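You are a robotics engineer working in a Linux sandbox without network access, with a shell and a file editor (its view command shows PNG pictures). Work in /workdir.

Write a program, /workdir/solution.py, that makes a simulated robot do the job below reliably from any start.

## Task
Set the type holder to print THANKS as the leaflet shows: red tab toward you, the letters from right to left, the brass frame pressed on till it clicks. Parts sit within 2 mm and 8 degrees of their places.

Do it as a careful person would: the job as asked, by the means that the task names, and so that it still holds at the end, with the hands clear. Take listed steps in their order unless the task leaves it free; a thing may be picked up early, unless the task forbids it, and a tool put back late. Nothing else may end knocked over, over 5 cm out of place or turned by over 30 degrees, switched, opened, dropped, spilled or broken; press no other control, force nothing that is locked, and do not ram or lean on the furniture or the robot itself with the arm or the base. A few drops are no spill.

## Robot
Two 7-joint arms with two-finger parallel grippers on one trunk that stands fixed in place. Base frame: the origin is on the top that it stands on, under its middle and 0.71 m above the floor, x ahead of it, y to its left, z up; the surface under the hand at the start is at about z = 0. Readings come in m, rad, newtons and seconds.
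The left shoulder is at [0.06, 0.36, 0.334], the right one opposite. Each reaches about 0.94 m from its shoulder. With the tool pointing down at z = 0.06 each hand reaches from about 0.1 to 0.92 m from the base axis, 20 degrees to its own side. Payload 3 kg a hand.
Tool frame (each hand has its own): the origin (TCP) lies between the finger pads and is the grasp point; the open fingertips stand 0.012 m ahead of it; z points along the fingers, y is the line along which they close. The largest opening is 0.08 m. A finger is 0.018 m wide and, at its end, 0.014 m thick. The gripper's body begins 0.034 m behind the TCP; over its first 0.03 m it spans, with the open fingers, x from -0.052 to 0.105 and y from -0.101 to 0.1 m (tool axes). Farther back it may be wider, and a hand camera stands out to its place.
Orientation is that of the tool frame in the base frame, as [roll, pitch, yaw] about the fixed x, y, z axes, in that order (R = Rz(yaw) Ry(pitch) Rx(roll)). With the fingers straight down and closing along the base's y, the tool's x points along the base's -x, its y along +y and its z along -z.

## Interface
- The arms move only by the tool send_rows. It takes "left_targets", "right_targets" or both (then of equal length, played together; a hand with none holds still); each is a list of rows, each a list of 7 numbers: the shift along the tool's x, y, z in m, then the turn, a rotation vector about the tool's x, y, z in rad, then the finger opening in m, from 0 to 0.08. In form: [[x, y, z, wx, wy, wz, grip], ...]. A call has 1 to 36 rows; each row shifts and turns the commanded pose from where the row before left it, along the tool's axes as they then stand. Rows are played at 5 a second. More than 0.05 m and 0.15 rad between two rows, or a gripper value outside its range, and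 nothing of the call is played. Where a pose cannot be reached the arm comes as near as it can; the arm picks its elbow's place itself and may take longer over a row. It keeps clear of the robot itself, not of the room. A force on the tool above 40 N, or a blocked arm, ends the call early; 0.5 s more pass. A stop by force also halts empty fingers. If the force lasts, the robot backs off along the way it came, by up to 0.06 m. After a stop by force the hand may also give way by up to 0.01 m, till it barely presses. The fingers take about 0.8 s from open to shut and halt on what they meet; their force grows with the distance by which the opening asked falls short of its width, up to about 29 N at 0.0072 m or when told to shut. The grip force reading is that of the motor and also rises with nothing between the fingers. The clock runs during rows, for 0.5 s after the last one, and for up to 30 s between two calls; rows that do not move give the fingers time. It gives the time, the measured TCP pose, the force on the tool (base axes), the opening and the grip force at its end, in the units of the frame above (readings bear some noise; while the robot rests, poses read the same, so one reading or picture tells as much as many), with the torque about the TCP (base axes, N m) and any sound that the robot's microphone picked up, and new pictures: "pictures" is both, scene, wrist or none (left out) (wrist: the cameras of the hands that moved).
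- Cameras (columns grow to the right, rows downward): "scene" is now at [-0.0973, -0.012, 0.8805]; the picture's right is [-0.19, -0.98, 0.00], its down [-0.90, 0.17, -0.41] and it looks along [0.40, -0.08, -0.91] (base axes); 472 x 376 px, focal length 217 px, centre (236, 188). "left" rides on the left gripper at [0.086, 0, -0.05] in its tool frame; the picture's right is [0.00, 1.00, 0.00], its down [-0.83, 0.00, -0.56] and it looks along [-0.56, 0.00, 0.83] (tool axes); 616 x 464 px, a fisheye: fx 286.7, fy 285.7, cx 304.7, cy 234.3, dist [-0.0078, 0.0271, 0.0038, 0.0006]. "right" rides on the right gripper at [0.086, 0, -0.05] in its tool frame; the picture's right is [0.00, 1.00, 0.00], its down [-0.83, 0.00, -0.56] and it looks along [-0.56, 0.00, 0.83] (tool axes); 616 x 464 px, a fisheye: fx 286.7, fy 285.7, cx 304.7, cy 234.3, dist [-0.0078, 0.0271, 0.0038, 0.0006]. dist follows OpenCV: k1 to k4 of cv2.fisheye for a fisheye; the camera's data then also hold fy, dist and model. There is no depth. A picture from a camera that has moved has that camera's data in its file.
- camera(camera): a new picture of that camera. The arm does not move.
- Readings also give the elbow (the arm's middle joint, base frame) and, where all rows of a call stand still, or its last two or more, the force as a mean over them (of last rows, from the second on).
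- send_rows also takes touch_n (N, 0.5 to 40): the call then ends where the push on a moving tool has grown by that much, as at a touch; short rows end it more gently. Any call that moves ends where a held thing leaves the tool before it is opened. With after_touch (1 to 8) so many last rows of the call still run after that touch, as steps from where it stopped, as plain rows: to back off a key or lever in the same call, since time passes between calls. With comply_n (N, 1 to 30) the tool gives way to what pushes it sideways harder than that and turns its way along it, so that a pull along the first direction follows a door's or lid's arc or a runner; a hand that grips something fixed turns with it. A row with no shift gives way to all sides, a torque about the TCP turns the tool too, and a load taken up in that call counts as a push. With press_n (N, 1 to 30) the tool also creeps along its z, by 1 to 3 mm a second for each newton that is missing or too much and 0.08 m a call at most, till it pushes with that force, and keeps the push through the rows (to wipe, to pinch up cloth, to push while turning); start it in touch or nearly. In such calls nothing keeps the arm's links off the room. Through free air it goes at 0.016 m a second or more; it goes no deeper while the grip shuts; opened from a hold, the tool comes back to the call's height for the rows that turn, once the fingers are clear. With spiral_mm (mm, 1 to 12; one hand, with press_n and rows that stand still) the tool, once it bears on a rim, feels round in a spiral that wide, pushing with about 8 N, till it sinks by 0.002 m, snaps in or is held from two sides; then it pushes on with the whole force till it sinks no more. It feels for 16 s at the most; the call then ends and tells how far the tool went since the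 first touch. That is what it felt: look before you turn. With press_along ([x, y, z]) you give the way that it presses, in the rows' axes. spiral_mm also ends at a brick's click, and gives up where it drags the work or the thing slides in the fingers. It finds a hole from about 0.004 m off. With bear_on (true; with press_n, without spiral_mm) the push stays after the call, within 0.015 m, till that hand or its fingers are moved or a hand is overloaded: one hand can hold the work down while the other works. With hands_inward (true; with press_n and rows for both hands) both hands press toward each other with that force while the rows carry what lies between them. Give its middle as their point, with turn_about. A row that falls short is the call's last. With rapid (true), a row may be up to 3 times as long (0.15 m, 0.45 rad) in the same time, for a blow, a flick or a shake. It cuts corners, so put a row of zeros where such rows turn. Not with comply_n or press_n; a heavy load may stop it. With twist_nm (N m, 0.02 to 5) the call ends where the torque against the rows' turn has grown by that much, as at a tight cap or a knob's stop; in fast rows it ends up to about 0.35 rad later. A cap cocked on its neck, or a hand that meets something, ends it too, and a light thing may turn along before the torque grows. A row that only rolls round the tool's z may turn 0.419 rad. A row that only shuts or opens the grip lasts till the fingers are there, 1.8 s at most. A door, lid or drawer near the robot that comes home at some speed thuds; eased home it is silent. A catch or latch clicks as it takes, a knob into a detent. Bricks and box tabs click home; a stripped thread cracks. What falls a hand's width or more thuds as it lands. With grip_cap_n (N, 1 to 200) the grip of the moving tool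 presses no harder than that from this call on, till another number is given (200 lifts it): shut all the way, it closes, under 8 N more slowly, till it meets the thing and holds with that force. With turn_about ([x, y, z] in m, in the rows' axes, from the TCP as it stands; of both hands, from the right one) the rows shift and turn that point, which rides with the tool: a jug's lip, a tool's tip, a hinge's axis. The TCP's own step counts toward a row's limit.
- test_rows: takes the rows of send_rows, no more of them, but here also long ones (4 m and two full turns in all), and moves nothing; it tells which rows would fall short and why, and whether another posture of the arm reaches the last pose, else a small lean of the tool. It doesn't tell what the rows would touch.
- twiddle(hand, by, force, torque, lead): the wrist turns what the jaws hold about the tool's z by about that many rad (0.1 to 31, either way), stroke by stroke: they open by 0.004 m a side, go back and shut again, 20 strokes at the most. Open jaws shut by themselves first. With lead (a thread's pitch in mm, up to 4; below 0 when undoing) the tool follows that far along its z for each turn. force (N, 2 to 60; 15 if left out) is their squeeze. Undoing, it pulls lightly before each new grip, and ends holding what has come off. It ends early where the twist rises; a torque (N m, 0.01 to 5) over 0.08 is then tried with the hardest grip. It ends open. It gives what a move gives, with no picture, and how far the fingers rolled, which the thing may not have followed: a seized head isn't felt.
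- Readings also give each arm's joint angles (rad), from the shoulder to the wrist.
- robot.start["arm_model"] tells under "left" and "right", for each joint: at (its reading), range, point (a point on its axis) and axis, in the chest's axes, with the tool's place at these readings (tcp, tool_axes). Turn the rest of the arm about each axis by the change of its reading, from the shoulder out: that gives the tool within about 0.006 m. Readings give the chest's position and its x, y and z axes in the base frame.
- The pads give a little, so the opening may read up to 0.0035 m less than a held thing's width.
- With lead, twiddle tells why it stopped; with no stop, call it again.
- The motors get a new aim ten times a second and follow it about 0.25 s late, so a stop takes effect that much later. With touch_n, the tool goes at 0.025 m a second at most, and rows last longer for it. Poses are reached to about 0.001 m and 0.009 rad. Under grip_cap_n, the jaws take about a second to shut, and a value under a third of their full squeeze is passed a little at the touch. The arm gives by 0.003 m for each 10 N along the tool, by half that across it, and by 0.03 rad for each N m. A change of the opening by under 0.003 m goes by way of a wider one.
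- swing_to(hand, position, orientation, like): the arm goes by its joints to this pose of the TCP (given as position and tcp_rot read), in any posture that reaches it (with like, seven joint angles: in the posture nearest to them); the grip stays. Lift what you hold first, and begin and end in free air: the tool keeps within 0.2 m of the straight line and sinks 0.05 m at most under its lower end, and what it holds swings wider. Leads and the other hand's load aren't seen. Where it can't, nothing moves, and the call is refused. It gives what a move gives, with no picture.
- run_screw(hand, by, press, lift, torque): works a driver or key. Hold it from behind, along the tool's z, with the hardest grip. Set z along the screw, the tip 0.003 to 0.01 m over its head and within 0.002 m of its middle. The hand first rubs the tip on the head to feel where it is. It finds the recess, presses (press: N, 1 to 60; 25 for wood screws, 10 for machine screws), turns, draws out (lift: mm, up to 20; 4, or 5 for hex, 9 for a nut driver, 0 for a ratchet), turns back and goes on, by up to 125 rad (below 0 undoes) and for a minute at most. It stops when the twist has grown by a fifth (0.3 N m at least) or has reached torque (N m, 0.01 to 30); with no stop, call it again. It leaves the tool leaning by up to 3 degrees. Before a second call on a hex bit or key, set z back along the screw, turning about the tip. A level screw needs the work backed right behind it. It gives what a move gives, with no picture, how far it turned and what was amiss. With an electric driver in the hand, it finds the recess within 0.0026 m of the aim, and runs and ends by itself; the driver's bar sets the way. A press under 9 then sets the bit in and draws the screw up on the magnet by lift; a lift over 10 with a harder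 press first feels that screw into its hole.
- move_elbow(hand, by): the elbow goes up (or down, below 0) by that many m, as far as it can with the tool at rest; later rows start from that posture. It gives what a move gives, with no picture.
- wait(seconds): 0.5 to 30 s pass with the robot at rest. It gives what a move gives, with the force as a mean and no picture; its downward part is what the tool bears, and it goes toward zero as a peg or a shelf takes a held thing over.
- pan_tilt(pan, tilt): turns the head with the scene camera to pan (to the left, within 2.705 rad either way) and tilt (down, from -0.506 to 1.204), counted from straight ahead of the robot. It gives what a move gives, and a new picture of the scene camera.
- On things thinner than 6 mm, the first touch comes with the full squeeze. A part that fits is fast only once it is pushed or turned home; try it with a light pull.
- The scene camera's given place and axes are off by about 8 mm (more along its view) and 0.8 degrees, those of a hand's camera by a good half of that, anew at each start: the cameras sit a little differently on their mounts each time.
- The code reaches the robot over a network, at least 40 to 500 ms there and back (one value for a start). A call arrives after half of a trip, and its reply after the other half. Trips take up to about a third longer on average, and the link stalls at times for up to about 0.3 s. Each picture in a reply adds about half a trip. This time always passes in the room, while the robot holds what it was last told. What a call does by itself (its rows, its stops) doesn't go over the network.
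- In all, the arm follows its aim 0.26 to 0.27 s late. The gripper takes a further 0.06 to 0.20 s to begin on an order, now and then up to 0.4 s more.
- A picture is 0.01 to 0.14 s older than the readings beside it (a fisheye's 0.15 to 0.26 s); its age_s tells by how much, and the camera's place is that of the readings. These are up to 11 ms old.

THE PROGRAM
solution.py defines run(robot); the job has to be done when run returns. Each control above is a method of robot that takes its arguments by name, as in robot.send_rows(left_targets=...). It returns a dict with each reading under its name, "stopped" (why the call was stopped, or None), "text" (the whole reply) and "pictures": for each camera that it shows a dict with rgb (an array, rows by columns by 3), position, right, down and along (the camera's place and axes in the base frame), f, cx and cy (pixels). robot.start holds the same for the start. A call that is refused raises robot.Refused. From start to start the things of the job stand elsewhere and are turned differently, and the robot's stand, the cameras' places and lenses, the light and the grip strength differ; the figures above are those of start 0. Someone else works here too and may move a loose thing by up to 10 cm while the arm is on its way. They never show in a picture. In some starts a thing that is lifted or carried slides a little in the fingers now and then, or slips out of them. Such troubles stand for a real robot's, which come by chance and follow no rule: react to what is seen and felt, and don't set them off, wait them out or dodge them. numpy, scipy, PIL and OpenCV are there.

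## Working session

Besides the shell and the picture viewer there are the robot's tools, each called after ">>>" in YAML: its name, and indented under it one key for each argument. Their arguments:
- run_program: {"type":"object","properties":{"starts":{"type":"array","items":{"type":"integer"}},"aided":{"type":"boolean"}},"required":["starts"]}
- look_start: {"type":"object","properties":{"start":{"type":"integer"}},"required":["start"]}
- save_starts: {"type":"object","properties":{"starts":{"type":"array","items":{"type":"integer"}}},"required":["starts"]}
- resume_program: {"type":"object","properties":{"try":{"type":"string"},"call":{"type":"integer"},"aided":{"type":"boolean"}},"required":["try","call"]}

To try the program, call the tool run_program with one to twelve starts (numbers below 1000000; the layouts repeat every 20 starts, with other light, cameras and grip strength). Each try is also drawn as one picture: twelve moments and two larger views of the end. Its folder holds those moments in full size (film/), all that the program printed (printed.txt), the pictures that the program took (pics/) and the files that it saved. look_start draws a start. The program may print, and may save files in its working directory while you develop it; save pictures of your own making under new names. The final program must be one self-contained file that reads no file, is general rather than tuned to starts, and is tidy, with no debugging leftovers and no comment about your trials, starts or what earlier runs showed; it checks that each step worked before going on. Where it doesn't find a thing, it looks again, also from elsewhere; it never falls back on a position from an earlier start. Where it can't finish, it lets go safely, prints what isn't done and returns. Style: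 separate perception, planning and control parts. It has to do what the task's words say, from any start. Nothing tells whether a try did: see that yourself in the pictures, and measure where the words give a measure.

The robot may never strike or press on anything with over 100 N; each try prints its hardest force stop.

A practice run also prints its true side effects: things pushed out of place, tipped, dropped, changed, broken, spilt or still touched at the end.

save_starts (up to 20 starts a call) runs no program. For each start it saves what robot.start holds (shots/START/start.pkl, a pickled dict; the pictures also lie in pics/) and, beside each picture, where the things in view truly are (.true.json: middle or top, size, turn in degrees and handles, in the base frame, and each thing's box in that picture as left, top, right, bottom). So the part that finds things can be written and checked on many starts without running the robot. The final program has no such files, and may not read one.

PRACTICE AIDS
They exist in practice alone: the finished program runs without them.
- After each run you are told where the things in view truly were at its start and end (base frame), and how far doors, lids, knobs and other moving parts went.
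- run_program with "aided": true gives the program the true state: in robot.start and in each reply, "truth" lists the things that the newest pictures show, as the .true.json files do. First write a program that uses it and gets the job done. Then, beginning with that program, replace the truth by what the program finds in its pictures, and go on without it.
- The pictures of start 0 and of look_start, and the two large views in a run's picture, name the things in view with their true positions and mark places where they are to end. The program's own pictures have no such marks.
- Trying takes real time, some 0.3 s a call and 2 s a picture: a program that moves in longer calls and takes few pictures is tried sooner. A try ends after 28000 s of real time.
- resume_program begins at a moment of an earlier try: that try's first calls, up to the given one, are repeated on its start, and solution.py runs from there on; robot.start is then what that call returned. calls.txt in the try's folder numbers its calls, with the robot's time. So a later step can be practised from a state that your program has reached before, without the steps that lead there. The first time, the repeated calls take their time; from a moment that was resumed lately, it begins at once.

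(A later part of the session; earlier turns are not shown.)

```bash
cd /workdir && cat src/a_geometry.py src/b_models.py src/c_views.py
```

```text
"""Set the type holder to print THANKS and press the brass frame on.

Parts of the program, in order: geometry, models of the things, perception,
planning, control, and the job itself. Poses are 4 x 4 matrices; lengths are in
metres and angles in radians.
"""
import contextlib
import functools
import itertools
from dataclasses import dataclass, field, replace

import cv2
import numpy as np
from numpy.lib.stride_tricks import sliding_window_view
from scipy import ndimage
from scipy.linalg import block_diag
from scipy.spatial import ConvexHull, cKDTree
from scipy.spatial.transform import Rotation

# =============================================================================
# Geometry
# =============================================================================
MM = 0.001
DEG = np.pi / 180
UP = np.array([0.0, 0.0, 1.0])
FINGERS_DOWN = np.diag([-1.0, 1.0, -1.0, 1.0])
inverse = np.linalg.inv


def pose(position=(0, 0, 0), axes=None):
    result = np.eye(4)
    result[:3, 3] = position
    if axes is not None:
        result[:3, :3] = axes
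    return result


def shift(x=0.0, y=0.0, z=0.0):
    return pose((x, y, z))


def turn(x=0.0, y=0.0, z=0.0):
    return pose(axes=Rotation.from_rotvec((x, y, z)).as_matrix())


def nudge(step):
    """The pose of a shift and a rotation vector, six numbers in all."""
    return shift(*step[:3]) @ turn(*step[3:])


def offset(start, end):
    """The six numbers with start @ nudge(numbers) == end."""
    relative = inverse(start) @ end
    return np.r_[relative[:3, 3], Rotation.from_matrix(relative[:3, :3]).as_rotvec()]


def transform(by, points):
    """Points moved by a pose; by a stack of poses, one set of points for each."""
    position = by[:3, 3] if by.ndim == 2 else by[:, None, :3, 3]
    return np.asarray(points) @ by[..., :3, :3].swapaxes(-1, -2) + position


def placed(like, position):
    return pose(position, like[:3, :3])


def unit(vectors):
    return vectors / (np.linalg.norm(vectors, axis=-1, keepdims=True) + 1e-12)


def wrap(angle):
    return (angle + np.pi) % (2 * np.pi) - np.pi


def distance(a, b):
    return float(np.linalg.norm(a[:3, 3] - b[:3, 3]))


def tilt_of(thing):
    return np.arccos(np.clip(thing[..., 2, 2], -1, 1))


def yaw_of(thing):
    """The turn about the vertical that is left once the tilt is taken out."""
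    return np.arctan2(thing[..., 1, 0] - thing[..., 0, 1], thing[..., 0, 0] + thing[..., 1, 1])


def raised(thing, by):
    return shift(z=by) @ thing


def tool_pose(position, yaw=0.0, pitch=0.0):
    """Fingers down; a positive pitch raises the camera's side of the hand."""
    return pose(position) @ turn(z=yaw) @ FINGERS_DOWN @ turn(y=pitch)


def box(x, y, z):
    """A box from its three ranges in mm; one number stands for a centred size."""
    ranges = [(-r / 2, r / 2) if np.isscalar(r) else r for r in (x, y, z)]
    return np.array(ranges, float).T * MM


def corners(solid):
    return np.array(list(itertools.product(*solid.T)))


def surface_points(solid, spacing):
    counts = np.ceil((solid[1] - solid[0]) / spacing).astype(int) + 1
    axes = [np.linspace(low, high, count) for low, high, count in zip(*solid, counts)]
    points = np.stack(np.meshgrid(*axes, indexing="ij"), -1).reshape(-1, 3)
    return points[(np.isclose(points, solid[0]) | np.isclose(points, solid[1])).any(1)]


def hidden_by(solids, points, eye):
    """Whether one of the boxes cuts the line from each point to the eye."""
    rays = eye - points
    rays = np.where(np.abs(rays) < 1e-9, 1e-9, rays)[:, None]
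    first = (solids[:, 0] - points[:, None]) / rays
    second = (solids[:, 1] - points[:, None]) / rays
    enters = np.minimum(first, second).max(2)
    leaves = np.maximum(first, second).min(2)
    return ((enters < leaves) & (leaves > 0) & (enters < 1)).any(1)


def gap_to(solids, points):
    """The distance from each point to the nearest of the boxes."""
    outside = np.maximum(solids[:, 0] - points[:, None], points[:, None] - solids[:, 1])
    return np.linalg.norm(np.maximum(outside, 0), axis=2).min(1)


# =============================================================================
# Models of the things
# =============================================================================
WORD = "THANKS"
HALF_TURN_LETTERS = ("H", "N", "S")
STROKE_WIDTH = 2.7 * MM
# Centre lines of the mirrored letters as seen from above, as x, y, x, y ... in mm.
STROKES = {
    "T": [(-5.7, 6.8, 5.7, 6.8), (0, 6.8, 0, -6.8)],
    "H": [(-5.7, 6.8, -5.7, -6.8), (5.7, 6.8, 5.7, -6.8), (-5.7, 0, 5.7, 0)],
    "A": [(-5.7, -6.8, 0, 6.8, 5.7, -6.8), (-3.9, -2.7, 3.9, -2.7)],
    "N": [(-5.7, 6.8, -5.7, -6.8, 5.7, 6.8, 5.7, -6.8)],
    "K": [(5.7, 6.8, 5.7, -6.8), (5.7, -1.6, -4.8, 6.8), (1.8, 1.2, -5.7, -6.8)],
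    "S": [(-5.1, 4.9, -2.9, 6.4, -0.4, 6.8, 3.3, 6.1, 5.2, 4.1, 4.0, 1.4,
           -4.0, -1.4, -5.2, -4.1, -3.3, -6.1, 0.4, -6.8, 2.9, -6.4, 5.1, -4.9)],
    "E": [(-5.7, 6.8, 5.7, 6.8, 5.7, -6.8, -5.7, -6.8), (5.7, 0, -3.4, 0)],
    "L": [(5.7, 6.8, 5.7, -6.8, -5.7, -6.8)],
}
LETTER_LEVEL = 15 * MM
POCKET_PITCH = 23.4
POCKET_DEPTH = 12 * MM
BOARD_HEIGHT = 12 * MM
HOLDER_HEIGHT = 22 * MM
WINDOW_HALF = 10.9 * MM


@dataclass
class Edges:
    """Points on a thing's edges, with the way each edge runs and faces."""

    points: np.ndarray
    along: np.ndarray
    outward: np.ndarray

    def __getitem__(self, chosen):
        return Edges(self.points[chosen], self.along[chosen], self.outward[chosen])

    def __add__(self, other):
        return Edges(*(np.vstack(pair) for pair in zip(vars(self).values(), vars(other).values())))


def edges_of(solids, spacing):
    """The edges of the union of boxes, leaving out joints within a flat face."""
    found = []
    for solid, axis in itertools.product(solids, range(3)):
        along, first, second = np.roll(np.eye(3), -axis, axis=0)
        length = solid[1, axis] - solid[0, axis]
        count = int(round(length / spacing))
        quadrants = np.array([a * first + b * second for a in (-1, 1) for b in (-1, 1)])
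        for corner in corners(solid)[corners(solid)[:, axis] == solid[0, axis]]:
            for index in range(count):
                point = corner + along * length * (index + 0.5) / count
                filled = gap_to(solids, point + 1e-5 * quadrants) == 0
                if filled.sum() in (1, 3):
                    found.append([point, along, unit(-quadrants[filled].sum(0))])
    return Edges(*np.array(found).swapaxes(0, 1))


def stroke_segments(letter):
    lines = [np.reshape(line, (-1, 2)) * MM for line in STROKES[letter]]
    return np.vstack([np.stack([line[:-1], line[1:]], 1) for line in lines])


def gap_to_strokes(letter, points):
    starts, ends = stroke_segments(letter).swapaxes(0, 1)
    spans, relative = ends - starts, points[..., None, :2] - starts
    share = np.clip((relative * spans).sum(-1) / (spans ** 2).sum(-1), 0, 1)
    return np.linalg.norm(relative - share[..., None] * spans, axis=-1).min(-1) - STROKE_WIDTH / 2


def letter_edges(letter):
    found = []
    for start, end in stroke_segments(letter):
        along = np.r_[unit(end - start), 0]
        shares = np.linspace(0, 1, 1 + int(round(np.linalg.norm(end - start) / (1.5 * MM))))
        for share, side in itertools.product(shares, (-1, 1)):
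            outward = side * np.cross(UP, along)
            middle = np.r_[start + share * (end - start), LETTER_LEVEL]
            found.append([middle + outward * STROKE_WIDTH / 2, along, outward])
    edges = Edges(*np.array(found).swapaxes(0, 1))
    return edges[gap_to_strokes(letter, edges.points + MM * edges.outward) > 0.9 * MM]


@dataclass(eq=False)
class Shape:
    """A kind of thing: its boxes, and the edges by which it is seen."""

    name: str
    solids: np.ndarray
    edges: Edges = None

    def __post_init__(self):
        self.solids = np.array(self.solids)
        self.corners = np.vstack([corners(solid) for solid in self.solids])
        self.skin = np.vstack([surface_points(solid, 1.4 * MM) for solid in self.solids])
        if self.edges is None:
            self.edges = edges_of(self.solids, 4 * MM)


def make_block():
    """Foot, neck and letter; the origin is the middle of the foot's top."""
    wood = np.array([box(19.8, 25.8, (-12, -0.4)), box(19.8, 19.8, (-0.4, 13.1))])
    plate = edges_of(np.array([box(19, 19, (13, 14))]), 3 * MM)
    return Shape("block", [*wood, box(13, 15, (13, 16))],
                 edges_of(wood, 3 * MM) + plate[plate.points[:, 2] > 13.9 * MM])


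def make_holder():
    """The origin is the middle of the top; x runs toward the first letter."""
    body = np.array([box(160, 48, (-22, 0))])
    edges = edges_of(body, 5 * MM)
    for index in range(len(WORD)):
        hollow = box(20.7, 26.8, (-12, 0)) + pocket(index)[:3, 3]
        rim = edges_of(hollow[None], 4 * MM)
        edges += Edges(rim.points, rim.along, -rim.outward)
    return Shape("holder", [*body, box(30, (-34, -24), (-22, -16))],
                 edges[edges.points[:, 2] == 0])


def make_frame():
    """The origin is the middle of the top."""
    body = np.array([box(166, 54, (-14.5, 0))])
    window = edges_of(np.array([box(138.8, 2 * WINDOW_HALF / MM, (-2.5, 0))]), 4 * MM)
    window = window[window.points[:, 2] == 0]
    return Shape("frame", body,
                 edges_of(body, 5 * MM) + Edges(window.points, window.along, -window.outward))


def make_board():
    body = np.array([box(260, 290, (-12, 0))])
    return Shape("board", body, edges_of(body, 8 * MM))


def pocket(index):
    """The pose of a seated block in the holder's frame."""
    return shift(x=((len(WORD) - 1) / 2 - index) * POCKET_PITCH * MM)


BLOCK, HOLDER, FRAME, BOARD = make_block(), make_holder(), make_frame(), make_board()
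LETTER_EDGES = {letter: letter_edges(letter) for letter in STROKES}
WOOD_SPOTS = np.vstack([surface_points(solid, 20 * MM) for solid in
                        (box(20, 14, (-8, -4)), box(10, 26, (-8, -4)), box(10, 14, (-12, -12)),
                         box(20, 10, (3, 8)), box(10, 20, (4, 9)))])
LETTER_SPOTS = surface_points(box(10, 12, (16, 16)), 4 * MM)
FRAME_SEAT = shift(z=2.5 * MM)
USUAL_HEIGHT = {BOARD: BOARD_HEIGHT, HOLDER: BOARD_HEIGHT + HOLDER_HEIGHT, FRAME: BOARD_HEIGHT + 14.5 * MM}


@dataclass(eq=False)
class Thing:
    shape: Shape
    pose: np.ndarray
    letter: str = None

    @property
    def position(self):
        return self.pose[:3, 3]

    @property
    def bottom(self):
        return transform(self.pose, self.shape.corners)[:, 2].min()

    @property
    def skin(self):
        return transform(self.pose, self.shape.skin)

    def at(self, new_pose):
        return Thing(self.shape, new_pose, self.letter)

    def gap_to(self, points):
        return gap_to(self.shape.solids, transform(inverse(self.pose), points))

    def hides(self, points, eye):
        inward = inverse(self.pose)
        shrunk = self.shape.solids + np.array([[0.1 * MM], [-0.1 * MM]])
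        return hidden_by(shrunk, transform(inward, points), transform(inward, eye))


def finger_solids(gap):
    half = gap / MM / 2
    one = np.array([box(18, (half, half + 14.3), (-4, 12.5)),
                    box(19, (half + 2, half + 17.5), (-8, -4)),
                    box(19, (half + 3, half + 21), (-12, -8)),
                    box(21, (half + 9, half + 27), (-34, -12))])
    return np.vstack([one, np.sort(one * (1, -1, 1), axis=1)])


HAND_SOLIDS = np.array([box(42, 202, (-44, -34)), box(64, 202, (-100, -44)),
                        box((-52, -30), 44, (-75, -42)), box((30, 97), 50, (-70, -40)),
                        box((97, 107), 50, (-70, -48))])
WRIST_SOLIDS = np.array([box(110, 110, (-150, -100)), box(190, 190, (-300, -150))])


# =============================================================================
# Perception: pictures
# =============================================================================
def ramp(values, zero, one):
    return np.clip((values - zero) / (one - zero), 0, 1)


def sample(image, pixels, how=cv2.INTER_LINEAR):
    """The image's values at an array of pixels of any shape; zero outside of it."""
    flat = np.asarray(pixels, np.float32).reshape(-1, 2)
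    rows = np.pad(flat, ((0, 256 - len(flat) % 256), (0, 0))).reshape(-1, 256, 2)
    values = cv2.remap(image, rows, None, how).reshape(-1, *image.shape[2:])
    return values[:len(flat)].reshape(pixels.shape[:-1] + image.shape[2:])


def camera_pose(picture):
    left, _, right = np.linalg.svd(np.c_[picture["right"], picture["down"], picture["along"]])
    return pose(picture["position"], left @ right)


RED, WOOD, BRASS, DARK = range(4)


def colour_cues(rgb):
    """How red, wooden, brassy and dark grey each pixel is against the table's grey."""
    logs = np.log(cv2.GaussianBlur(rgb.astype(np.float32), (0, 0), 0.6) + 4)
    tones = np.dstack([logs[..., 0] - logs[..., 1], logs[..., 1] - logs[..., 2], logs[..., 1]])
    bright = tones[::4, ::4].reshape(-1, 3)
    bright = bright[bright[:, 2] > np.percentile(bright[:, 2], 35)]
    grey = np.array([0.0, 0.02, 0.0])
    for radius in (0.2, 0.14, 0.08):
        near = np.hypot(*(bright - grey)[:, :2].T) < radius
        grey = np.median(bright[near], 0) if near.any() else grey
    red, yellow, light = np.moveaxis(tones - grey.astype(np.float32), 2, 0)
    brass = ramp(yellow, 0.45, 0.62) * ramp(red, 0.55, 0.42)
    return np.dstack([
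        ramp(red - 0.7 * np.maximum(yellow, 0), 0.1, 0.7),
        ramp(red, 0.04, 0.15) * ramp(yellow, 0.08, 0.22) * ramp(red, 0.55, 0.4) * (1 - brass),
        brass,
        ramp(light, -0.2, -0.5) * ramp(np.hypot(red, yellow), 0.25, 0.12)])


class Lens:
    """A hand's fisheye camera; mount is its pose in the tool's frame."""

    def __init__(self, picture, tool):
        self.focal = np.array([picture["f"], picture["fy"]])
        self.centre = np.array([picture["cx"], picture["cy"]])
        self.distortion = np.array(picture["dist"], float)
        self.size = picture["rgb"].shape[1::-1]
        self.given_mount = self.mount = inverse(tool) @ camera_pose(picture)
        self.calibrated = False

    def project(self, points):
        radius = np.hypot(points[..., 0], points[..., 1]) + 1e-12
        angle = np.arctan2(radius, points[..., 2])
        bent = angle * np.polyval([*self.distortion[::-1], 1], angle ** 2)
        return points[..., :2] * (bent / radius)[..., None] * self.focal + self.centre

    def derivative(self, points):
        """How each point's pixel moves with the point: n x 3 x 2."""
        step = 0.01 * MM
        moved = self.project(points[:, None] + step * np.eye(3))
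        return (moved - self.project(points)[:, None]) / step

    def open_part(self, gap):
        """The pixels that show the room and not the gripper or the lens's rim."""
        coarse = 4
        columns, rows = (np.arange(0, length, coarse) + (coarse - 1) / 2 for length in self.size)
        bent = (np.dstack(np.meshgrid(columns, rows)) - self.centre) / self.focal
        angles = np.linspace(0, np.pi / 2, 90)
        table = angles * np.polyval([*self.distortion[::-1], 1], angles ** 2)
        angle = np.interp(np.linalg.norm(bent, axis=2), table, angles)
        rays = np.dstack([unit(bent) * np.sin(angle)[..., None], np.cos(angle)]).reshape(-1, 3)
        padding = (1.5 if self.calibrated else 4) * MM * np.array([[-1], [1]])
        solids = np.vstack([finger_solids(gap), HAND_SOLIDS[:2]]) + padding
        hidden = hidden_by(solids, transform(self.mount, rays), self.mount[:3, 3])
        shown = ~hidden.reshape(angle.shape) & (angle < 63 * DEG)
        shown = cv2.resize(shown.astype(np.float32), self.size, interpolation=cv2.INTER_NEAREST)
        return cv2.erode(shown, np.ones((7, 7)), borderValue=0)


class View:
    """A picture from a hand's camera, with the tool's pose as it was taken."""

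    def __init__(self, lens, rgb, tool, gap):
        self.lens, self.tool, self.gap = lens, tool, gap
        self.rgb = rgb.astype(np.float32)
        self.cues = colour_cues(rgb)
        self.update()

    def update(self):
        """To be called when the lens's mount has been corrected."""
        self.shown = self.lens.open_part(self.gap)

    @property
    def camera(self):
        return self.tool @ self.lens.mount

    @property
    def eye(self):
        return self.camera[:3, 3]

    def project(self, points):
        return self.lens.project(transform(inverse(self.camera), points))

    def sees(self, points, others=()):
        seen = sample(self.shown, self.project(points)) > 0.5
        for other in others:
            seen &= ~other.hides(points, self.eye)
        return seen

    def pixels_of(self, grid, height):
        """The pixel of each cell of a level grid."""
        return grid.refine(self.project(grid.knots(height)))


class Grid:
    """Square cells on a level plane; rows run along x and columns along y."""

    KNOT = 7

    def __init__(self, middle, half_size, cell):
        self.cell = cell
        self.shape = tuple(2 * np.round(np.broadcast_to(half_size, 2) / cell).astype(int) + 1)
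        self.origin = np.array(middle[:2]) - (np.array(self.shape) - 1) / 2 * cell

    def index(self, points):
        return np.round((points[..., :2] - self.origin) / self.cell).astype(int)

    def place(self, index, height=0.0):
        level = self.origin + np.asarray(index) * self.cell
        return np.concatenate([level, np.zeros_like(level[..., :1]) + height], -1)

    def cells(self, height=0.0):
        return self.place(np.moveaxis(np.indices(self.shape), 0, -1), height)

    def highest(self, points):
        """The height of the highest of the points in each cell."""
        heights, index = np.zeros(self.shape, np.float32), self.index(points)
        inside = self.holds(index)
        np.maximum.at(heights, tuple(index[inside].T), points[inside, 2])
        return heights

    def read(self, layer, points):
        index = np.clip(self.index(points), 0, np.array(self.shape) - 1)
        return layer[index[..., 0], index[..., 1]]

    def grown(self, layer, radius):
        size = 2 * int(round(radius / self.cell)) + 1
        shape = cv2.MORPH_RECT if size <= 3 else cv2.MORPH_ELLIPSE
        return cv2.dilate(layer, cv2.getStructuringElement(shape, (size, size)))

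    def holds(self, index):
        return ((index >= 0) & (index < self.shape)).all(-1)

    def knots(self, height):
        counts = np.array(self.shape) // self.KNOT + 2
        return self.place(np.moveaxis(np.indices(counts), 0, -1) * self.KNOT, height)

    def refine(self, at_knots):
        """Values at the knots, interpolated for every cell."""
        fine = cv2.resize(at_knots.astype(np.float32), None, fx=self.KNOT, fy=self.KNOT)
        skip = self.KNOT // 2
        return np.ascontiguousarray(fine[skip:skip + self.shape[0], skip:skip + self.shape[1]])


def mean_cues(views, grid, height):
    """The colour cues on a level plane, as a mean over the views that show it."""
    total, count = 0, 0
    for view in views:
        pixels = view.pixels_of(grid, height)
        shown = sample(view.shown, pixels)[..., None]
        total, count = total + shown * sample(view.cues, pixels), count + shown
    return total / np.maximum(count, 1)
```

```bash
cd /workdir && cat src/d_fitting.py src/e_search.py src/f_stereo.py src/g_blocks.py
```

```text
# =============================================================================
# Perception: fitting a model's edges to pictures
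# =============================================================================
EDGE_CONTRAST = 0.035
PIXEL_NOISE = 1.5


def spread(level, height, tilt, yaw):
    """How far off a pose may be, in mm and degrees along the base's axes."""
    return np.r_[np.array([level, level, height]) * MM, np.array([tilt, tilt, yaw]) * DEG]


LOOSE, RESTING = spread(10, 10, 20, 20), spread(10, 0.1, 0.05, 10)


def moved(thing_pose, step):
    """The pose shifted along and turned about the base's axes, about its own origin."""
    return placed(turn(*step[3:]) @ thing_pose, thing_pose[:3, 3] + step[:3])


def visible_edges(thing, view, others=()):
    """The edges that the view shows, in the thing's own frame."""
    edges = thing.shape.edges
    edges = edges[~thing.hides(transform(thing.pose, edges.points), view.eye)]
    eye = transform(inverse(thing.pose), view.eye)
    if thing.shape is BLOCK and thing.letter and unit(eye - LETTER_LEVEL * UP)[2] > 0.45:
        # The outline of a raised letter is its foot on the near side, its top on the far.
        raised = LETTER_EDGES[thing.letter]
        lift = -MM * np.tanh(8 * raised.outward @ unit(eye))
        edges += Edges(raised.points + lift[:, None] * UP, raised.along, raised.outward)
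    return edges[view.sees(transform(thing.pose, edges.points), others)]


def edge_offsets(view, pixels, normals, reach, darker):
    """How far along its normal the picture's edge lies from each pixel, and its contrast."""
    steps = np.arange(-reach - 1, reach + 1.01, 0.5)
    line = pixels[:, None] + steps[:, None] * normals[:, None]
    aside = 1.2 * (normals[:, ::-1] * (1, -1))[:, None]
    profile = sum(sample(view.rgb, line + k * aside, cv2.INTER_CUBIC) for k in (-1, 0, 1)) / 3
    change = profile[:, 2:] - profile[:, :-2]
    strength = np.linalg.norm(change, axis=2) * ~(darker[:, None] & (change.sum(2) > 0))
    steps, rows = steps[1:-1], np.arange(len(pixels))
    peaks = (strength[:, 1:-1] >= strength[:, :-2]) & (strength[:, 1:-1] >= strength[:, 2:])
    favoured = strength[:, 1:-1] * peaks * np.exp(-(steps[1:-1] / reach) ** 2)
    best = favoured.argmax(1) + 1
    before, peak, after = (strength[rows, best + k] for k in (-1, 0, 1))
    fraction = 0.5 * (before - after) / np.minimum(before - 2 * peak + after, -1e-6)
    brightness = np.linalg.norm(profile[rows, best + 1], axis=1) + 40
    return steps[best] + 0.5 * np.clip(fraction, -0.5, 0.5), peak * favoured.any(1) / brightness


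class Matches:
    """Where a view shows the edges of a thing, searched near where they should be."""

    def __init__(self, thing, view, reach, others=()):
        edges = visible_edges(thing, view, others)
        seen_from = inverse(view.camera) @ thing.pose
        points = transform(seen_from, edges.points)
        rates = view.lens.derivative(points)
        along, outward = (np.einsum("ni,nij->nj", way @ seen_from[:3, :3].T, rates)
                          for way in (edges.along, edges.outward * (1, 1, 0)))
        normals = unit(along[:, ::-1] * (1, -1))
        self.normals = np.where((normals * outward).sum(1, keepdims=True) < 0, -normals, normals)
        self.view, self.points = view, edges.points
        self.offsets = self.contrast = np.zeros(len(points))
        pixels = view.lens.project(points)
        pocket_rim = (np.abs(edges.points[:, :2]) < (75 * MM, 20 * MM)).all(1)
        darker = pocket_rim & (thing.shape is HOLDER)
        for other in others if darker.any() else ():
            darker &= other.gap_to(transform(thing.pose, edges.points)) > 2 * MM
        if len(points):
            self.offsets, self.contrast = edge_offsets(view, pixels, self.normals, reach, darker)
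        self.targets = pixels + self.offsets[:, None] * self.normals

    def equations(self, thing_pose, tolerance):
        """Weighted misses in pixels, and their rates with the thing's and the camera's pose."""
        camera = self.view.camera
        world = transform(thing_pose, self.points)
        local = transform(inverse(camera), world)
        misses = ((self.targets - self.view.lens.project(local)) * self.normals).sum(1)
        rate = np.einsum("nij,nj->ni", self.view.lens.derivative(local), self.normals)
        world_rate = rate @ camera[:3, :3].T
        rates = np.c_[world_rate, np.cross(world - thing_pose[:3, 3], world_rate),
                      -rate, -np.cross(local, rate)]
        trust = ramp(self.contrast, 0.5 * EDGE_CONTRAST, 3 * EDGE_CONTRAST)
        weights = np.sqrt(trust / (1 + (misses / tolerance) ** 2)) / PIXEL_NOISE
        return misses * weights, rates * weights[:, None]


def solve(thing_pose, matches, tolerance, anchor, prior, lens=None):
    """The pose that best meets the matches; with a lens, its mount is corrected too."""
    for _ in range(3):
        misses, rates = zip(*(match.equations(thing_pose, tolerance) for match in matches))
        misses, rates = np.concatenate(misses), np.vstack(rates)
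        back = np.r_[anchor[:3, 3] - thing_pose[:3, 3],
                     Rotation.from_matrix(anchor[:3, :3] @ thing_pose[:3, :3].T).as_rotvec()]
        holds = prior if prior.ndim == 2 else np.diag(1 / prior)
        if lens:
            back = np.r_[back, offset(lens.mount, lens.given_mount)]
            holds = block_diag(holds, np.diag(1 / spread(5, 6, 0.7, 0.7)))
        step = np.linalg.lstsq(np.vstack([rates[:, :len(back)], holds]),
                               np.r_[misses, holds @ back], rcond=None)[0]
        thing_pose = moved(thing_pose, step[:6])
        if lens:
            lens.mount = lens.mount @ nudge(step[6:])
    return thing_pose


def fit(thing, views, prior=LOOSE, others=(), reaches=(4, 3, 2, 2), anchor=None):
    """The thing, moved till its edges lie on those in the pictures."""
    anchor = thing.pose if anchor is None else anchor
    for reach in reaches:
        matches = [Matches(thing, view, reach, others) for view in views]
        thing = thing.at(solve(thing.pose, matches, reach / 4, anchor, prior))
    return thing


def agreement(thing, views, others=()):
    """The share of the thing's edges that the pictures show where they should be."""
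    matches = [Matches(thing, view, 2, others) for view in views]
    hits = np.concatenate([ramp(match.contrast, 0.5 * EDGE_CONTRAST, 1.5 * EDGE_CONTRAST)
                           * ramp(np.abs(match.offsets), 1.5, 0.6) for match in matches])
    return hits.sum() / max(len(hits), 40)


# =============================================================================
# Perception: searching for things
# =============================================================================
# Level regions (x, y in mm) of each large thing: the cue that they should show, its weight,
# the outer box and the inner box that is left out.
COLOUR_PATTERNS = {
    "holder": [(DARK, 1.0, (156, 44), (140, 24)), (DARK, -0.6, (190, 78), (170, 58)),
               (RED, 0.7, (28, (-35, -25)), None)],
    "frame": [(BRASS, 1.0, (164, 52), (140, 23)), (BRASS, -0.5, (130, 14), None),
              (BRASS, -1.0, (196, 84), (176, 64))],
    "board": [(WOOD, 1.0, (256, 286), (200, 230)), (WOOD, -1.0, (300, 330), (266, 296))],
}


def match_colours(shape, cues, grid, height, count=1):
    """The level poses at which the cues look most like the shape."""
    reach = np.linalg.norm(shape.corners[:, :2], axis=1).max() + 30 * MM
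    cells = Grid((0, 0), reach, grid.cell).cells()

    def inside(points, sizes):
        solid = box(*sizes, 1)
        return ((points >= solid[0]) & (points <= solid[1])).all(-1)

    best, best_yaw = np.full(grid.shape, -np.inf), np.zeros(grid.shape)
    for yaw in np.arange(0, 360 if shape is HOLDER else 180, 4) * DEG:
        points, kernels = transform(turn(z=-yaw), cells), {}
        for cue, weight, outer, inner in COLOUR_PATTERNS[shape.name]:
            region = inside(points, outer) & ~(inside(points, inner) if inner else np.False_)
            kernels[cue] = kernels.get(cue, 0) + weight * region / region.sum()
        score = sum(cv2.filter2D(cues[..., cue], -1, kernel, borderType=cv2.BORDER_CONSTANT)
                    for cue, kernel in kernels.items())
        best_yaw, best = np.where(score > best, yaw, best_yaw), np.maximum(score, best)
    peaks = np.argwhere((best == ndimage.maximum_filter(best, int(0.08 / grid.cell))) & (best > 0.3))
    peaks = sorted(map(tuple, peaks), key=lambda peak: -best[peak])[:count]
    return [pose(grid.place(peak, height)) @ turn(z=best_yaw[peak]) for peak in peaks]


def edge_field(image):
    """Each cell's edge as a complex number: strength up to 1, and twice its direction."""
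    image = cv2.GaussianBlur(image, (0, 0), 0.7)
    change = (cv2.Sobel(image, -1, 1, 0) * 1j + cv2.Sobel(image, -1, 0, 1)) / 8
    squared = (change ** 2).sum(2) / (np.linalg.norm(image, axis=2) + 40) ** 2
    return -squared / (np.abs(squared) + EDGE_CONTRAST ** 2)


class Patch:
    """What a view shows round a point, laid on the level plane through that point."""

    def __init__(self, view, centre, radius, span, cell):
        self.eye, self.centre = view.eye, centre
        self.lean = (centre - self.eye)[:2] / (self.eye[2] - centre[2])
        self.steps = int(np.ceil(span / cell))
        self.grid = Grid(centre, radius * (1 + np.abs(self.lean)) + span + 4 * cell, cell)
        pixels = view.pixels_of(self.grid, centre[2])
        shown, cues = sample(view.shown, pixels), sample(view.cues, pixels)
        edges = edge_field(sample(view.rgb, pixels, cv2.INTER_CUBIC))
        layers = np.stack([edges, cues[..., WOOD] + cues[..., BRASS] - 1, cues[..., RED]]) * shown
        self.windows = sliding_window_view(layers.astype(np.complex64),
                                           (2 * self.steps + 1,) * 2, axis=(1, 2))

    def lay(self, points):
        rays = points - self.eye
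        return (self.eye + rays * (self.centre[2] - self.eye[2]) / rays[:, 2:])[:, :2]

    def gather(self, layer, points, weights):
        index = np.clip(self.grid.index(self.lay(points)) - self.steps,
                        0, np.array(self.windows.shape[1:3]) - 1)
        return np.tensordot(weights.astype(np.complex64), self.windows[layer, index[:, 0], index[:, 1]], 1).real

    def scores(self, thing):
        """How well the thing meets the patch, for each level shift."""
        edges = thing.shape.edges
        points = transform(thing.pose, edges.points)
        seen = ~thing.hides(points, self.eye)
        points, along = points[seen], edges.along[seen] @ thing.pose[:3, :3].T
        run = (self.lay(points + MM * along) - self.lay(points)) @ (1, 1j)
        score = self.gather(0, points, np.conj(run ** 2) / (np.abs(run) + 1e-9)) / np.abs(run).sum()
        if thing.shape is BLOCK:
            for layer, weight, spots in ((1, 0.6, WOOD_SPOTS), (2, 0.5, LETTER_SPOTS)):
                points = transform(thing.pose, spots)
                points = points[~thing.hides(points, self.eye)]
                score += self.gather(layer, points, np.full(len(points), weight / len(spots)))
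        return score


def sweep(shape, turns, centre, views, span, lifts=(0,), cell=1.25 * MM):
    """The best place near centre for each of the turns: (score, thing), best first."""
    radius = np.linalg.norm(shape.corners, axis=1).max()
    slack = np.abs(lifts).max()
    patches = [Patch(view, centre, radius, span + slack, cell) for view in views]
    steps = int(span / cell)
    starts = [[np.clip(np.round(lift * patch.lean / cell).astype(int) + patch.steps - steps,
                       0, 2 * (patch.steps - steps)) for patch in patches] for lift in lifts]
    results = []
    for turned in turns:
        thing = Thing(shape, placed(turned, centre))
        maps = [patch.scores(thing) for patch in patches]
        total = np.array([sum(scores[i:i + 2 * steps + 1, j:j + 2 * steps + 1]
                              for scores, (i, j) in zip(maps, row)) for row in starts])
        total[np.add(lifts, thing.bottom) < -3 * MM] = -np.inf
        level, i, j = np.unravel_index(total.argmax(), total.shape)
        step = shift((i - steps) * cell, (j - steps) * cell, lifts[level])
        results.append((total[level, i, j] / len(views), thing.at(step @ thing.pose)))
    return sorted(results, key=lambda result: -result[0])


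def snap(thing, views, span=12 * MM, yaws=(0,), lifts=(0,)):
    """The thing at the place nearby where its edges are met best."""
    turns = [turn(z=yaw * DEG) @ thing.pose for yaw in yaws]
    return thing.at(sweep(thing.shape, turns, thing.position, views, span, lifts)[0][1].pose)


def showing(thing, views, share=0.6):
    points = transform(thing.pose, thing.shape.edges.points)
    return [view for view in views if view.sees(points).mean() > share]


def calibrate(lens, holder, views):
    """Correct the camera's mount from views of the holder; whether they all agree afterwards."""
    usable = showing(holder, views, 0.4)
    holder = snap(holder, usable, yaws=range(-4, 5, 2))
    guesses = [snap(holder, [view], 36 * MM, (-1.5, 0, 1.5)) for view in usable]
    anchor, prior = holder.pose, LOOSE
    for stage, reach in enumerate((3, 4, 3, 2, 2, 2, 2)):
        matches = [Matches(guess, view, reach) for guess, view in zip(guesses, usable)]
        holder = holder.at(solve(holder.pose, matches, reach / 4 if stage else 10, anchor, prior, lens))
        guesses = [holder] * len(usable)
        on_board = raised(holder.pose, USUAL_HEIGHT[HOLDER] - holder.position[2])
        if stage == 3 and distance(on_board, holder.pose) < 3 * MM and tilt_of(holder.pose) < DEG:
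            anchor, prior = on_board, spread(10, 0.05, 20, 20)
    scores = [agreement(holder, [view]) for view in usable]
    lens.calibrated = len(usable) >= 5 and min(scores) > 0.6 * max(scores) and max(scores) > 0.5
    if not lens.calibrated:
        lens.mount = lens.given_mount
    for view in views:
        view.update()
    return lens.calibrated


def colour_guesses(shape, views, grid, count=1):
    """Poses in which the shape, lying as usual, would best explain the colours on the grid."""
    height = USUAL_HEIGHT[shape]
    return match_colours(shape, mean_cues(views, grid, height), grid, height, count)


def leaning_guesses(brassy_points, views):
    """Poses for a frame that has fallen anyhow: along the points, and rolled about that line."""
    if len(brassy_points) < 200:
        return []
    points = brassy_points[np.linalg.norm(brassy_points - np.median(brassy_points, 0), axis=1) < 0.11]
    along = np.linalg.svd(points - points.mean(0), full_matrices=False)[2][0]
    across = unit(np.cross(UP, along))
    lengthwise = pose(points.mean(0), np.c_[along, across, np.cross(along, across)])
    turns = [lengthwise @ turn(0, pitch * DEG, yaw * DEG) @ turn(x=roll * DEG)
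             for pitch, yaw in itertools.product((-2.5, 0, 2.5), repeat=2) for roll in range(0, 360, 10)]
    usable = showing(Thing(FRAME, lengthwise), views, 0.3)
    found = sweep(FRAME, turns, points.mean(0), usable, 18 * MM, np.arange(-16, 17, 2) * MM, 2 * MM)
    return [thing.pose for _, thing in found[:4]]


def find_large(shape, guesses, views, others=()):
    """(score, thing) for the holder, the frame or the board near one of the guesses."""
    found = [(0, None)]
    for guess in guesses:
        usable = showing(Thing(shape, guess), views, 0.3)
        level = pose([*guess[:2, 3], USUAL_HEIGHT[shape]]) @ turn(z=yaw_of(guess))
        lies = [(1.0, level, RESTING, (0,)), (0.9, guess, LOOSE, np.arange(-15, 16, 3) * MM)]
        for likelihood, start, prior, lifts in lies[:1 + (shape is not BOARD)] if usable else ():
            near = snap(Thing(shape, start), usable, 8 * MM, range(-4, 5, 2), lifts)
            fitted = fit(near, usable, prior, others, (5, 5, 4, 3, 2, 2))
            floats = fitted.bottom > BOARD_HEIGHT + 3 * MM and shape is HOLDER
            found.append((likelihood * agreement(fitted, usable, others) * (not floats), fitted))
    return max(found, key=lambda pair: pair[0])


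# =============================================================================
# Perception: heights from several views
# =============================================================================
def fine_detail(view):
    """The picture's brightness without its soft shadows, and where it is shown."""
    light = np.log(view.rgb @ np.float32([0.25, 0.35, 0.4]) + 30)
    detail = cv2.GaussianBlur(light, (0, 0), 0.6) - cv2.GaussianBlur(light, (0, 0), 2.5)
    return np.dstack([detail, cv2.erode(view.shown, np.ones((5, 5)))])


def shared_edges(views, details, grid, height):
    """For each cell of a level plane, how well the views agree on an edge there."""
    total = energy = count = 0
    for view, detail in zip(views, details):
        light, shown = cv2.split(sample(detail, view.pixels_of(grid, height)))
        slope = np.stack([cv2.Sobel(light, -1, 1, 0), cv2.Sobel(light, -1, 0, 1)]) / 8
        slope *= shown / (cv2.magnitude(*slope) + 0.02)
        total, energy, count = total + slope, energy + (slope ** 2).sum(0), count + shown
    shared = ((total ** 2).sum(0) - energy) / np.maximum(count * (count - 1), 1)
    shared, energy = (cv2.GaussianBlur(layer, (0, 0), 1.2)
                      for layer in (shared, energy / np.maximum(count, 1)))
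    return shared / (energy + 0.06) - 1.2 / np.maximum(count, 1) ** 1.5


def edge_points(views, grid, heights):
    """Points in the room at which the views agree on an edge, and their colour cues."""
    details = [fine_detail(view) for view in views]
    scores = np.array([shared_edges(views, details, grid, height) for height in heights])
    peaks = (scores > 0.4) & (scores == ndimage.maximum_filter1d(scores, 5, axis=0))
    level, *index = np.nonzero(peaks)
    beside = np.max([scores[(np.clip(level + k, 0, len(heights) - 1), *index)] for k in (-3, 3)], 0)
    points, scores = grid.place(np.transpose(index), heights[level][:, None]), scores[peaks]

    # A pixel shows one point only: keep those that are the best along most of their rays.
    wins = votes = cues = 0
    for view in views:
        pixels = view.project(points)
        seen = sample(view.shown, pixels) > 0.5
        columns, rows = np.clip(np.round(pixels).astype(int), 0, np.array(view.lens.size) - 1).T
        best = np.zeros(view.shown.shape, np.float32)
        np.maximum.at(best, (rows, columns), scores)
        best = cv2.dilate(best, np.ones((3, 3)))
        wins, votes = wins + seen * (scores > best[rows, columns] - 0.12), votes + seen
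        cues = cues + seen[:, None] * view.cues[rows, columns]
    kept = (wins > 0.55 * votes) & (scores > beside + 0.2)
    return points[kept], cues[kept] / votes[kept, None]


# =============================================================================
# Perception: letter blocks
# =============================================================================
def turns_of(tilts, ways, yaw_step, yaw_range=360):
    """Turns of a block: tipped by each tilt about each level way of its own, then yawed."""
    return [turn(z=yaw * DEG) @ turn(*(tilt * DEG * np.array([np.cos(way * DEG), np.sin(way * DEG)])))
            for tilt in tilts for way in ways for yaw in range(0, yaw_range, yaw_step)]


UPRIGHT_TURNS = turns_of([0], [0], 10, 180)
RESTING_TURNS = (UPRIGHT_TURNS + turns_of([90], [90], 10) + turns_of([103], [0], 10)
                 + turns_of([180], [0], 10, 180) + turns_of([30], [0, 45, 90, 135], 20))
OTHER_TURNS = turns_of([45, 65, 90, 120, 150], [0, 45, 90, 135], 20)
SMALL_TURNS = [turn(*(np.array(angles) * DEG)) for angles in itertools.product((-9, 0, 9), repeat=3)]
FACE = Grid((0, 0), 9 * MM, 0.75 * MM).cells(LETTER_LEVEL)
FACE_PRINTS = {(letter, quarter): np.rot90(ramp(gap_to_strokes(letter, FACE), 1.2 * MM, -0.6 * MM), quarter)
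               for letter in STROKES for quarter in range(4)}


def read_letter(block, views, others=()):
    """The block with its letter, turned to suit it, and how sure that is (None if unseen)."""
    points = transform(block.pose, FACE)
    total = weights = 0
    for view in views:
        eye = transform(inverse(block.pose), view.eye) - LETTER_LEVEL * UP
        if unit(eye)[2] > 0.4:
            seen = view.sees(points.reshape(-1, 3), others).reshape(FACE.shape[:2])
            weight = seen * (unit(eye)[2] ** 3 / (eye @ eye))
            total = total + weight * sample(view.cues[..., RED].copy(), view.project(points))
            weights = weights + weight
    if np.mean(weights > 0) < 0.8:
        return block, None
    red = (total / (weights + 1e-9))[weights > 0]
    scores = {key: unit(red - red.mean()) @ unit(face[weights > 0] - face[weights > 0].mean())
              for key, face in FACE_PRINTS.items()}
    letter, quarter = max(scores, key=scores.get)
    score = scores[letter, quarter] * ramp(red.std(), 0.05, 0.15)
    # The face of a lying block is often partly covered, which makes one letter look like another.
    if score < (0.65 if tilt_of(block.pose) < 55 * DEG else 0.86):
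        return Thing(BLOCK, block.pose), score
    return Thing(BLOCK, block.pose @ turn(z=quarter * np.pi / 2), letter), score


def block_score(block, views, others=()):
    """How well edges and colours of the pictures bear the block out, up to 1."""
    points = transform(block.pose, WOOD_SPOTS)
    cues = np.vstack([sample(view.cues, view.project(points[view.sees(points, [block, *others])]))
                      for view in views])
    wooden = np.minimum(cues[:, WOOD] + cues[:, BRASS], 1).sum() / max(len(cues), 1)
    return agreement(block, views, others) * ramp(wooden, 0.3, 0.9)


def refine_block(block, views, others=(), prior=LOOSE):
    """(score, block) with the edges fitted and the letter read where it shows."""
    block = fit(block, views, prior, others, (3, 2, 2))
    block, sureness = read_letter(block, views, others)
    block = fit(block, views, prior, others, (3, 2, 2))
    block, sureness = read_letter(block, views, others)
    factor = 0.9 if sureness is None else 0.6 + 0.4 * ramp(sureness, 0.3, 0.85)
    return block_score(block, views, others) * factor, block


def nearest_views(point, views, count):
    around = point + corners(box(24, 24, 20))
    usable = [view for view in views if view.sees(around).mean() > 0.8]
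    return sorted(usable, key=lambda view: np.linalg.norm(view.eye - point))[:count]


def find_block(near, views, others=(), span=12 * MM):
    """(score, block) for the block that best explains the pictures near a point."""
    views = nearest_views(near, views, 6)
    best = (0, None)
    if len(views) < 2:
        return best
    lifts = np.arange(-12, 12.1, 2.5) * MM
    for turns, count, enough in ((UPRIGHT_TURNS, 1, 0.6), (RESTING_TURNS, 5, 0.6), (OTHER_TURNS, 4, 0)):
        tried = []
        for _, guess in sweep(BLOCK, turns, near, views, span, lifts):
            if len(tried) < count and all(turn_between(guess, other) > 25 * DEG for other in tried):
                tried.append(guess)
        for guess in tried:
            closer = [small @ guess.pose for small in SMALL_TURNS]
            guess = sweep(BLOCK, closer, guess.position, views, 3 * MM, lifts[3:-3])[0][1]
            best = max(best, refine_block(guess, views, others), key=lambda pair: pair[0])
        if best[0] > enough and (turns is not UPRIGHT_TURNS or best[1].letter):
            break
    return best


def turn_between(first, second):
    """The angle between two things that look the same after a half turn."""
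    return min(np.linalg.norm(offset(first.pose, second.pose @ turn(z=half))[3:]) for half in (0, np.pi))


def block_seeds(points, cues, views, grid, taken):
    """Places that may hold a block, likeliest first: raised warm edges, or wood off the board.

    taken holds the heights of what is known already.
    """
    warm = (cues[:, RED] + cues[:, WOOD] > 0.35) & (points[:, 2] > 15 * MM) & (points[:, 2] < 70 * MM)
    top = grid.highest(points[warm])
    wood = (mean_cues(views, grid, 12 * MM)[..., WOOD] > 0.7) & (grid.grown(taken, 4 * MM) == 0)
    raised, heights, wood = (cv2.GaussianBlur(layer.astype(np.float32), (0, 0), 7 * MM / grid.cell)
                             for layer in (top > 0, top, wood))
    strength = raised + 0.5 * wood
    peaks = (strength == ndimage.maximum_filter(strength, int(16 * MM / grid.cell))) & (strength > 0.06)
    level = np.where(raised > 0.03, heights / (raised + 1e-9) - 10 * MM, 0)
    order = sorted(map(tuple, np.argwhere(peaks)), key=lambda peak: -strength[peak])
    return [grid.place(peak, max(level[peak], 13 * MM)) for peak in order]
```

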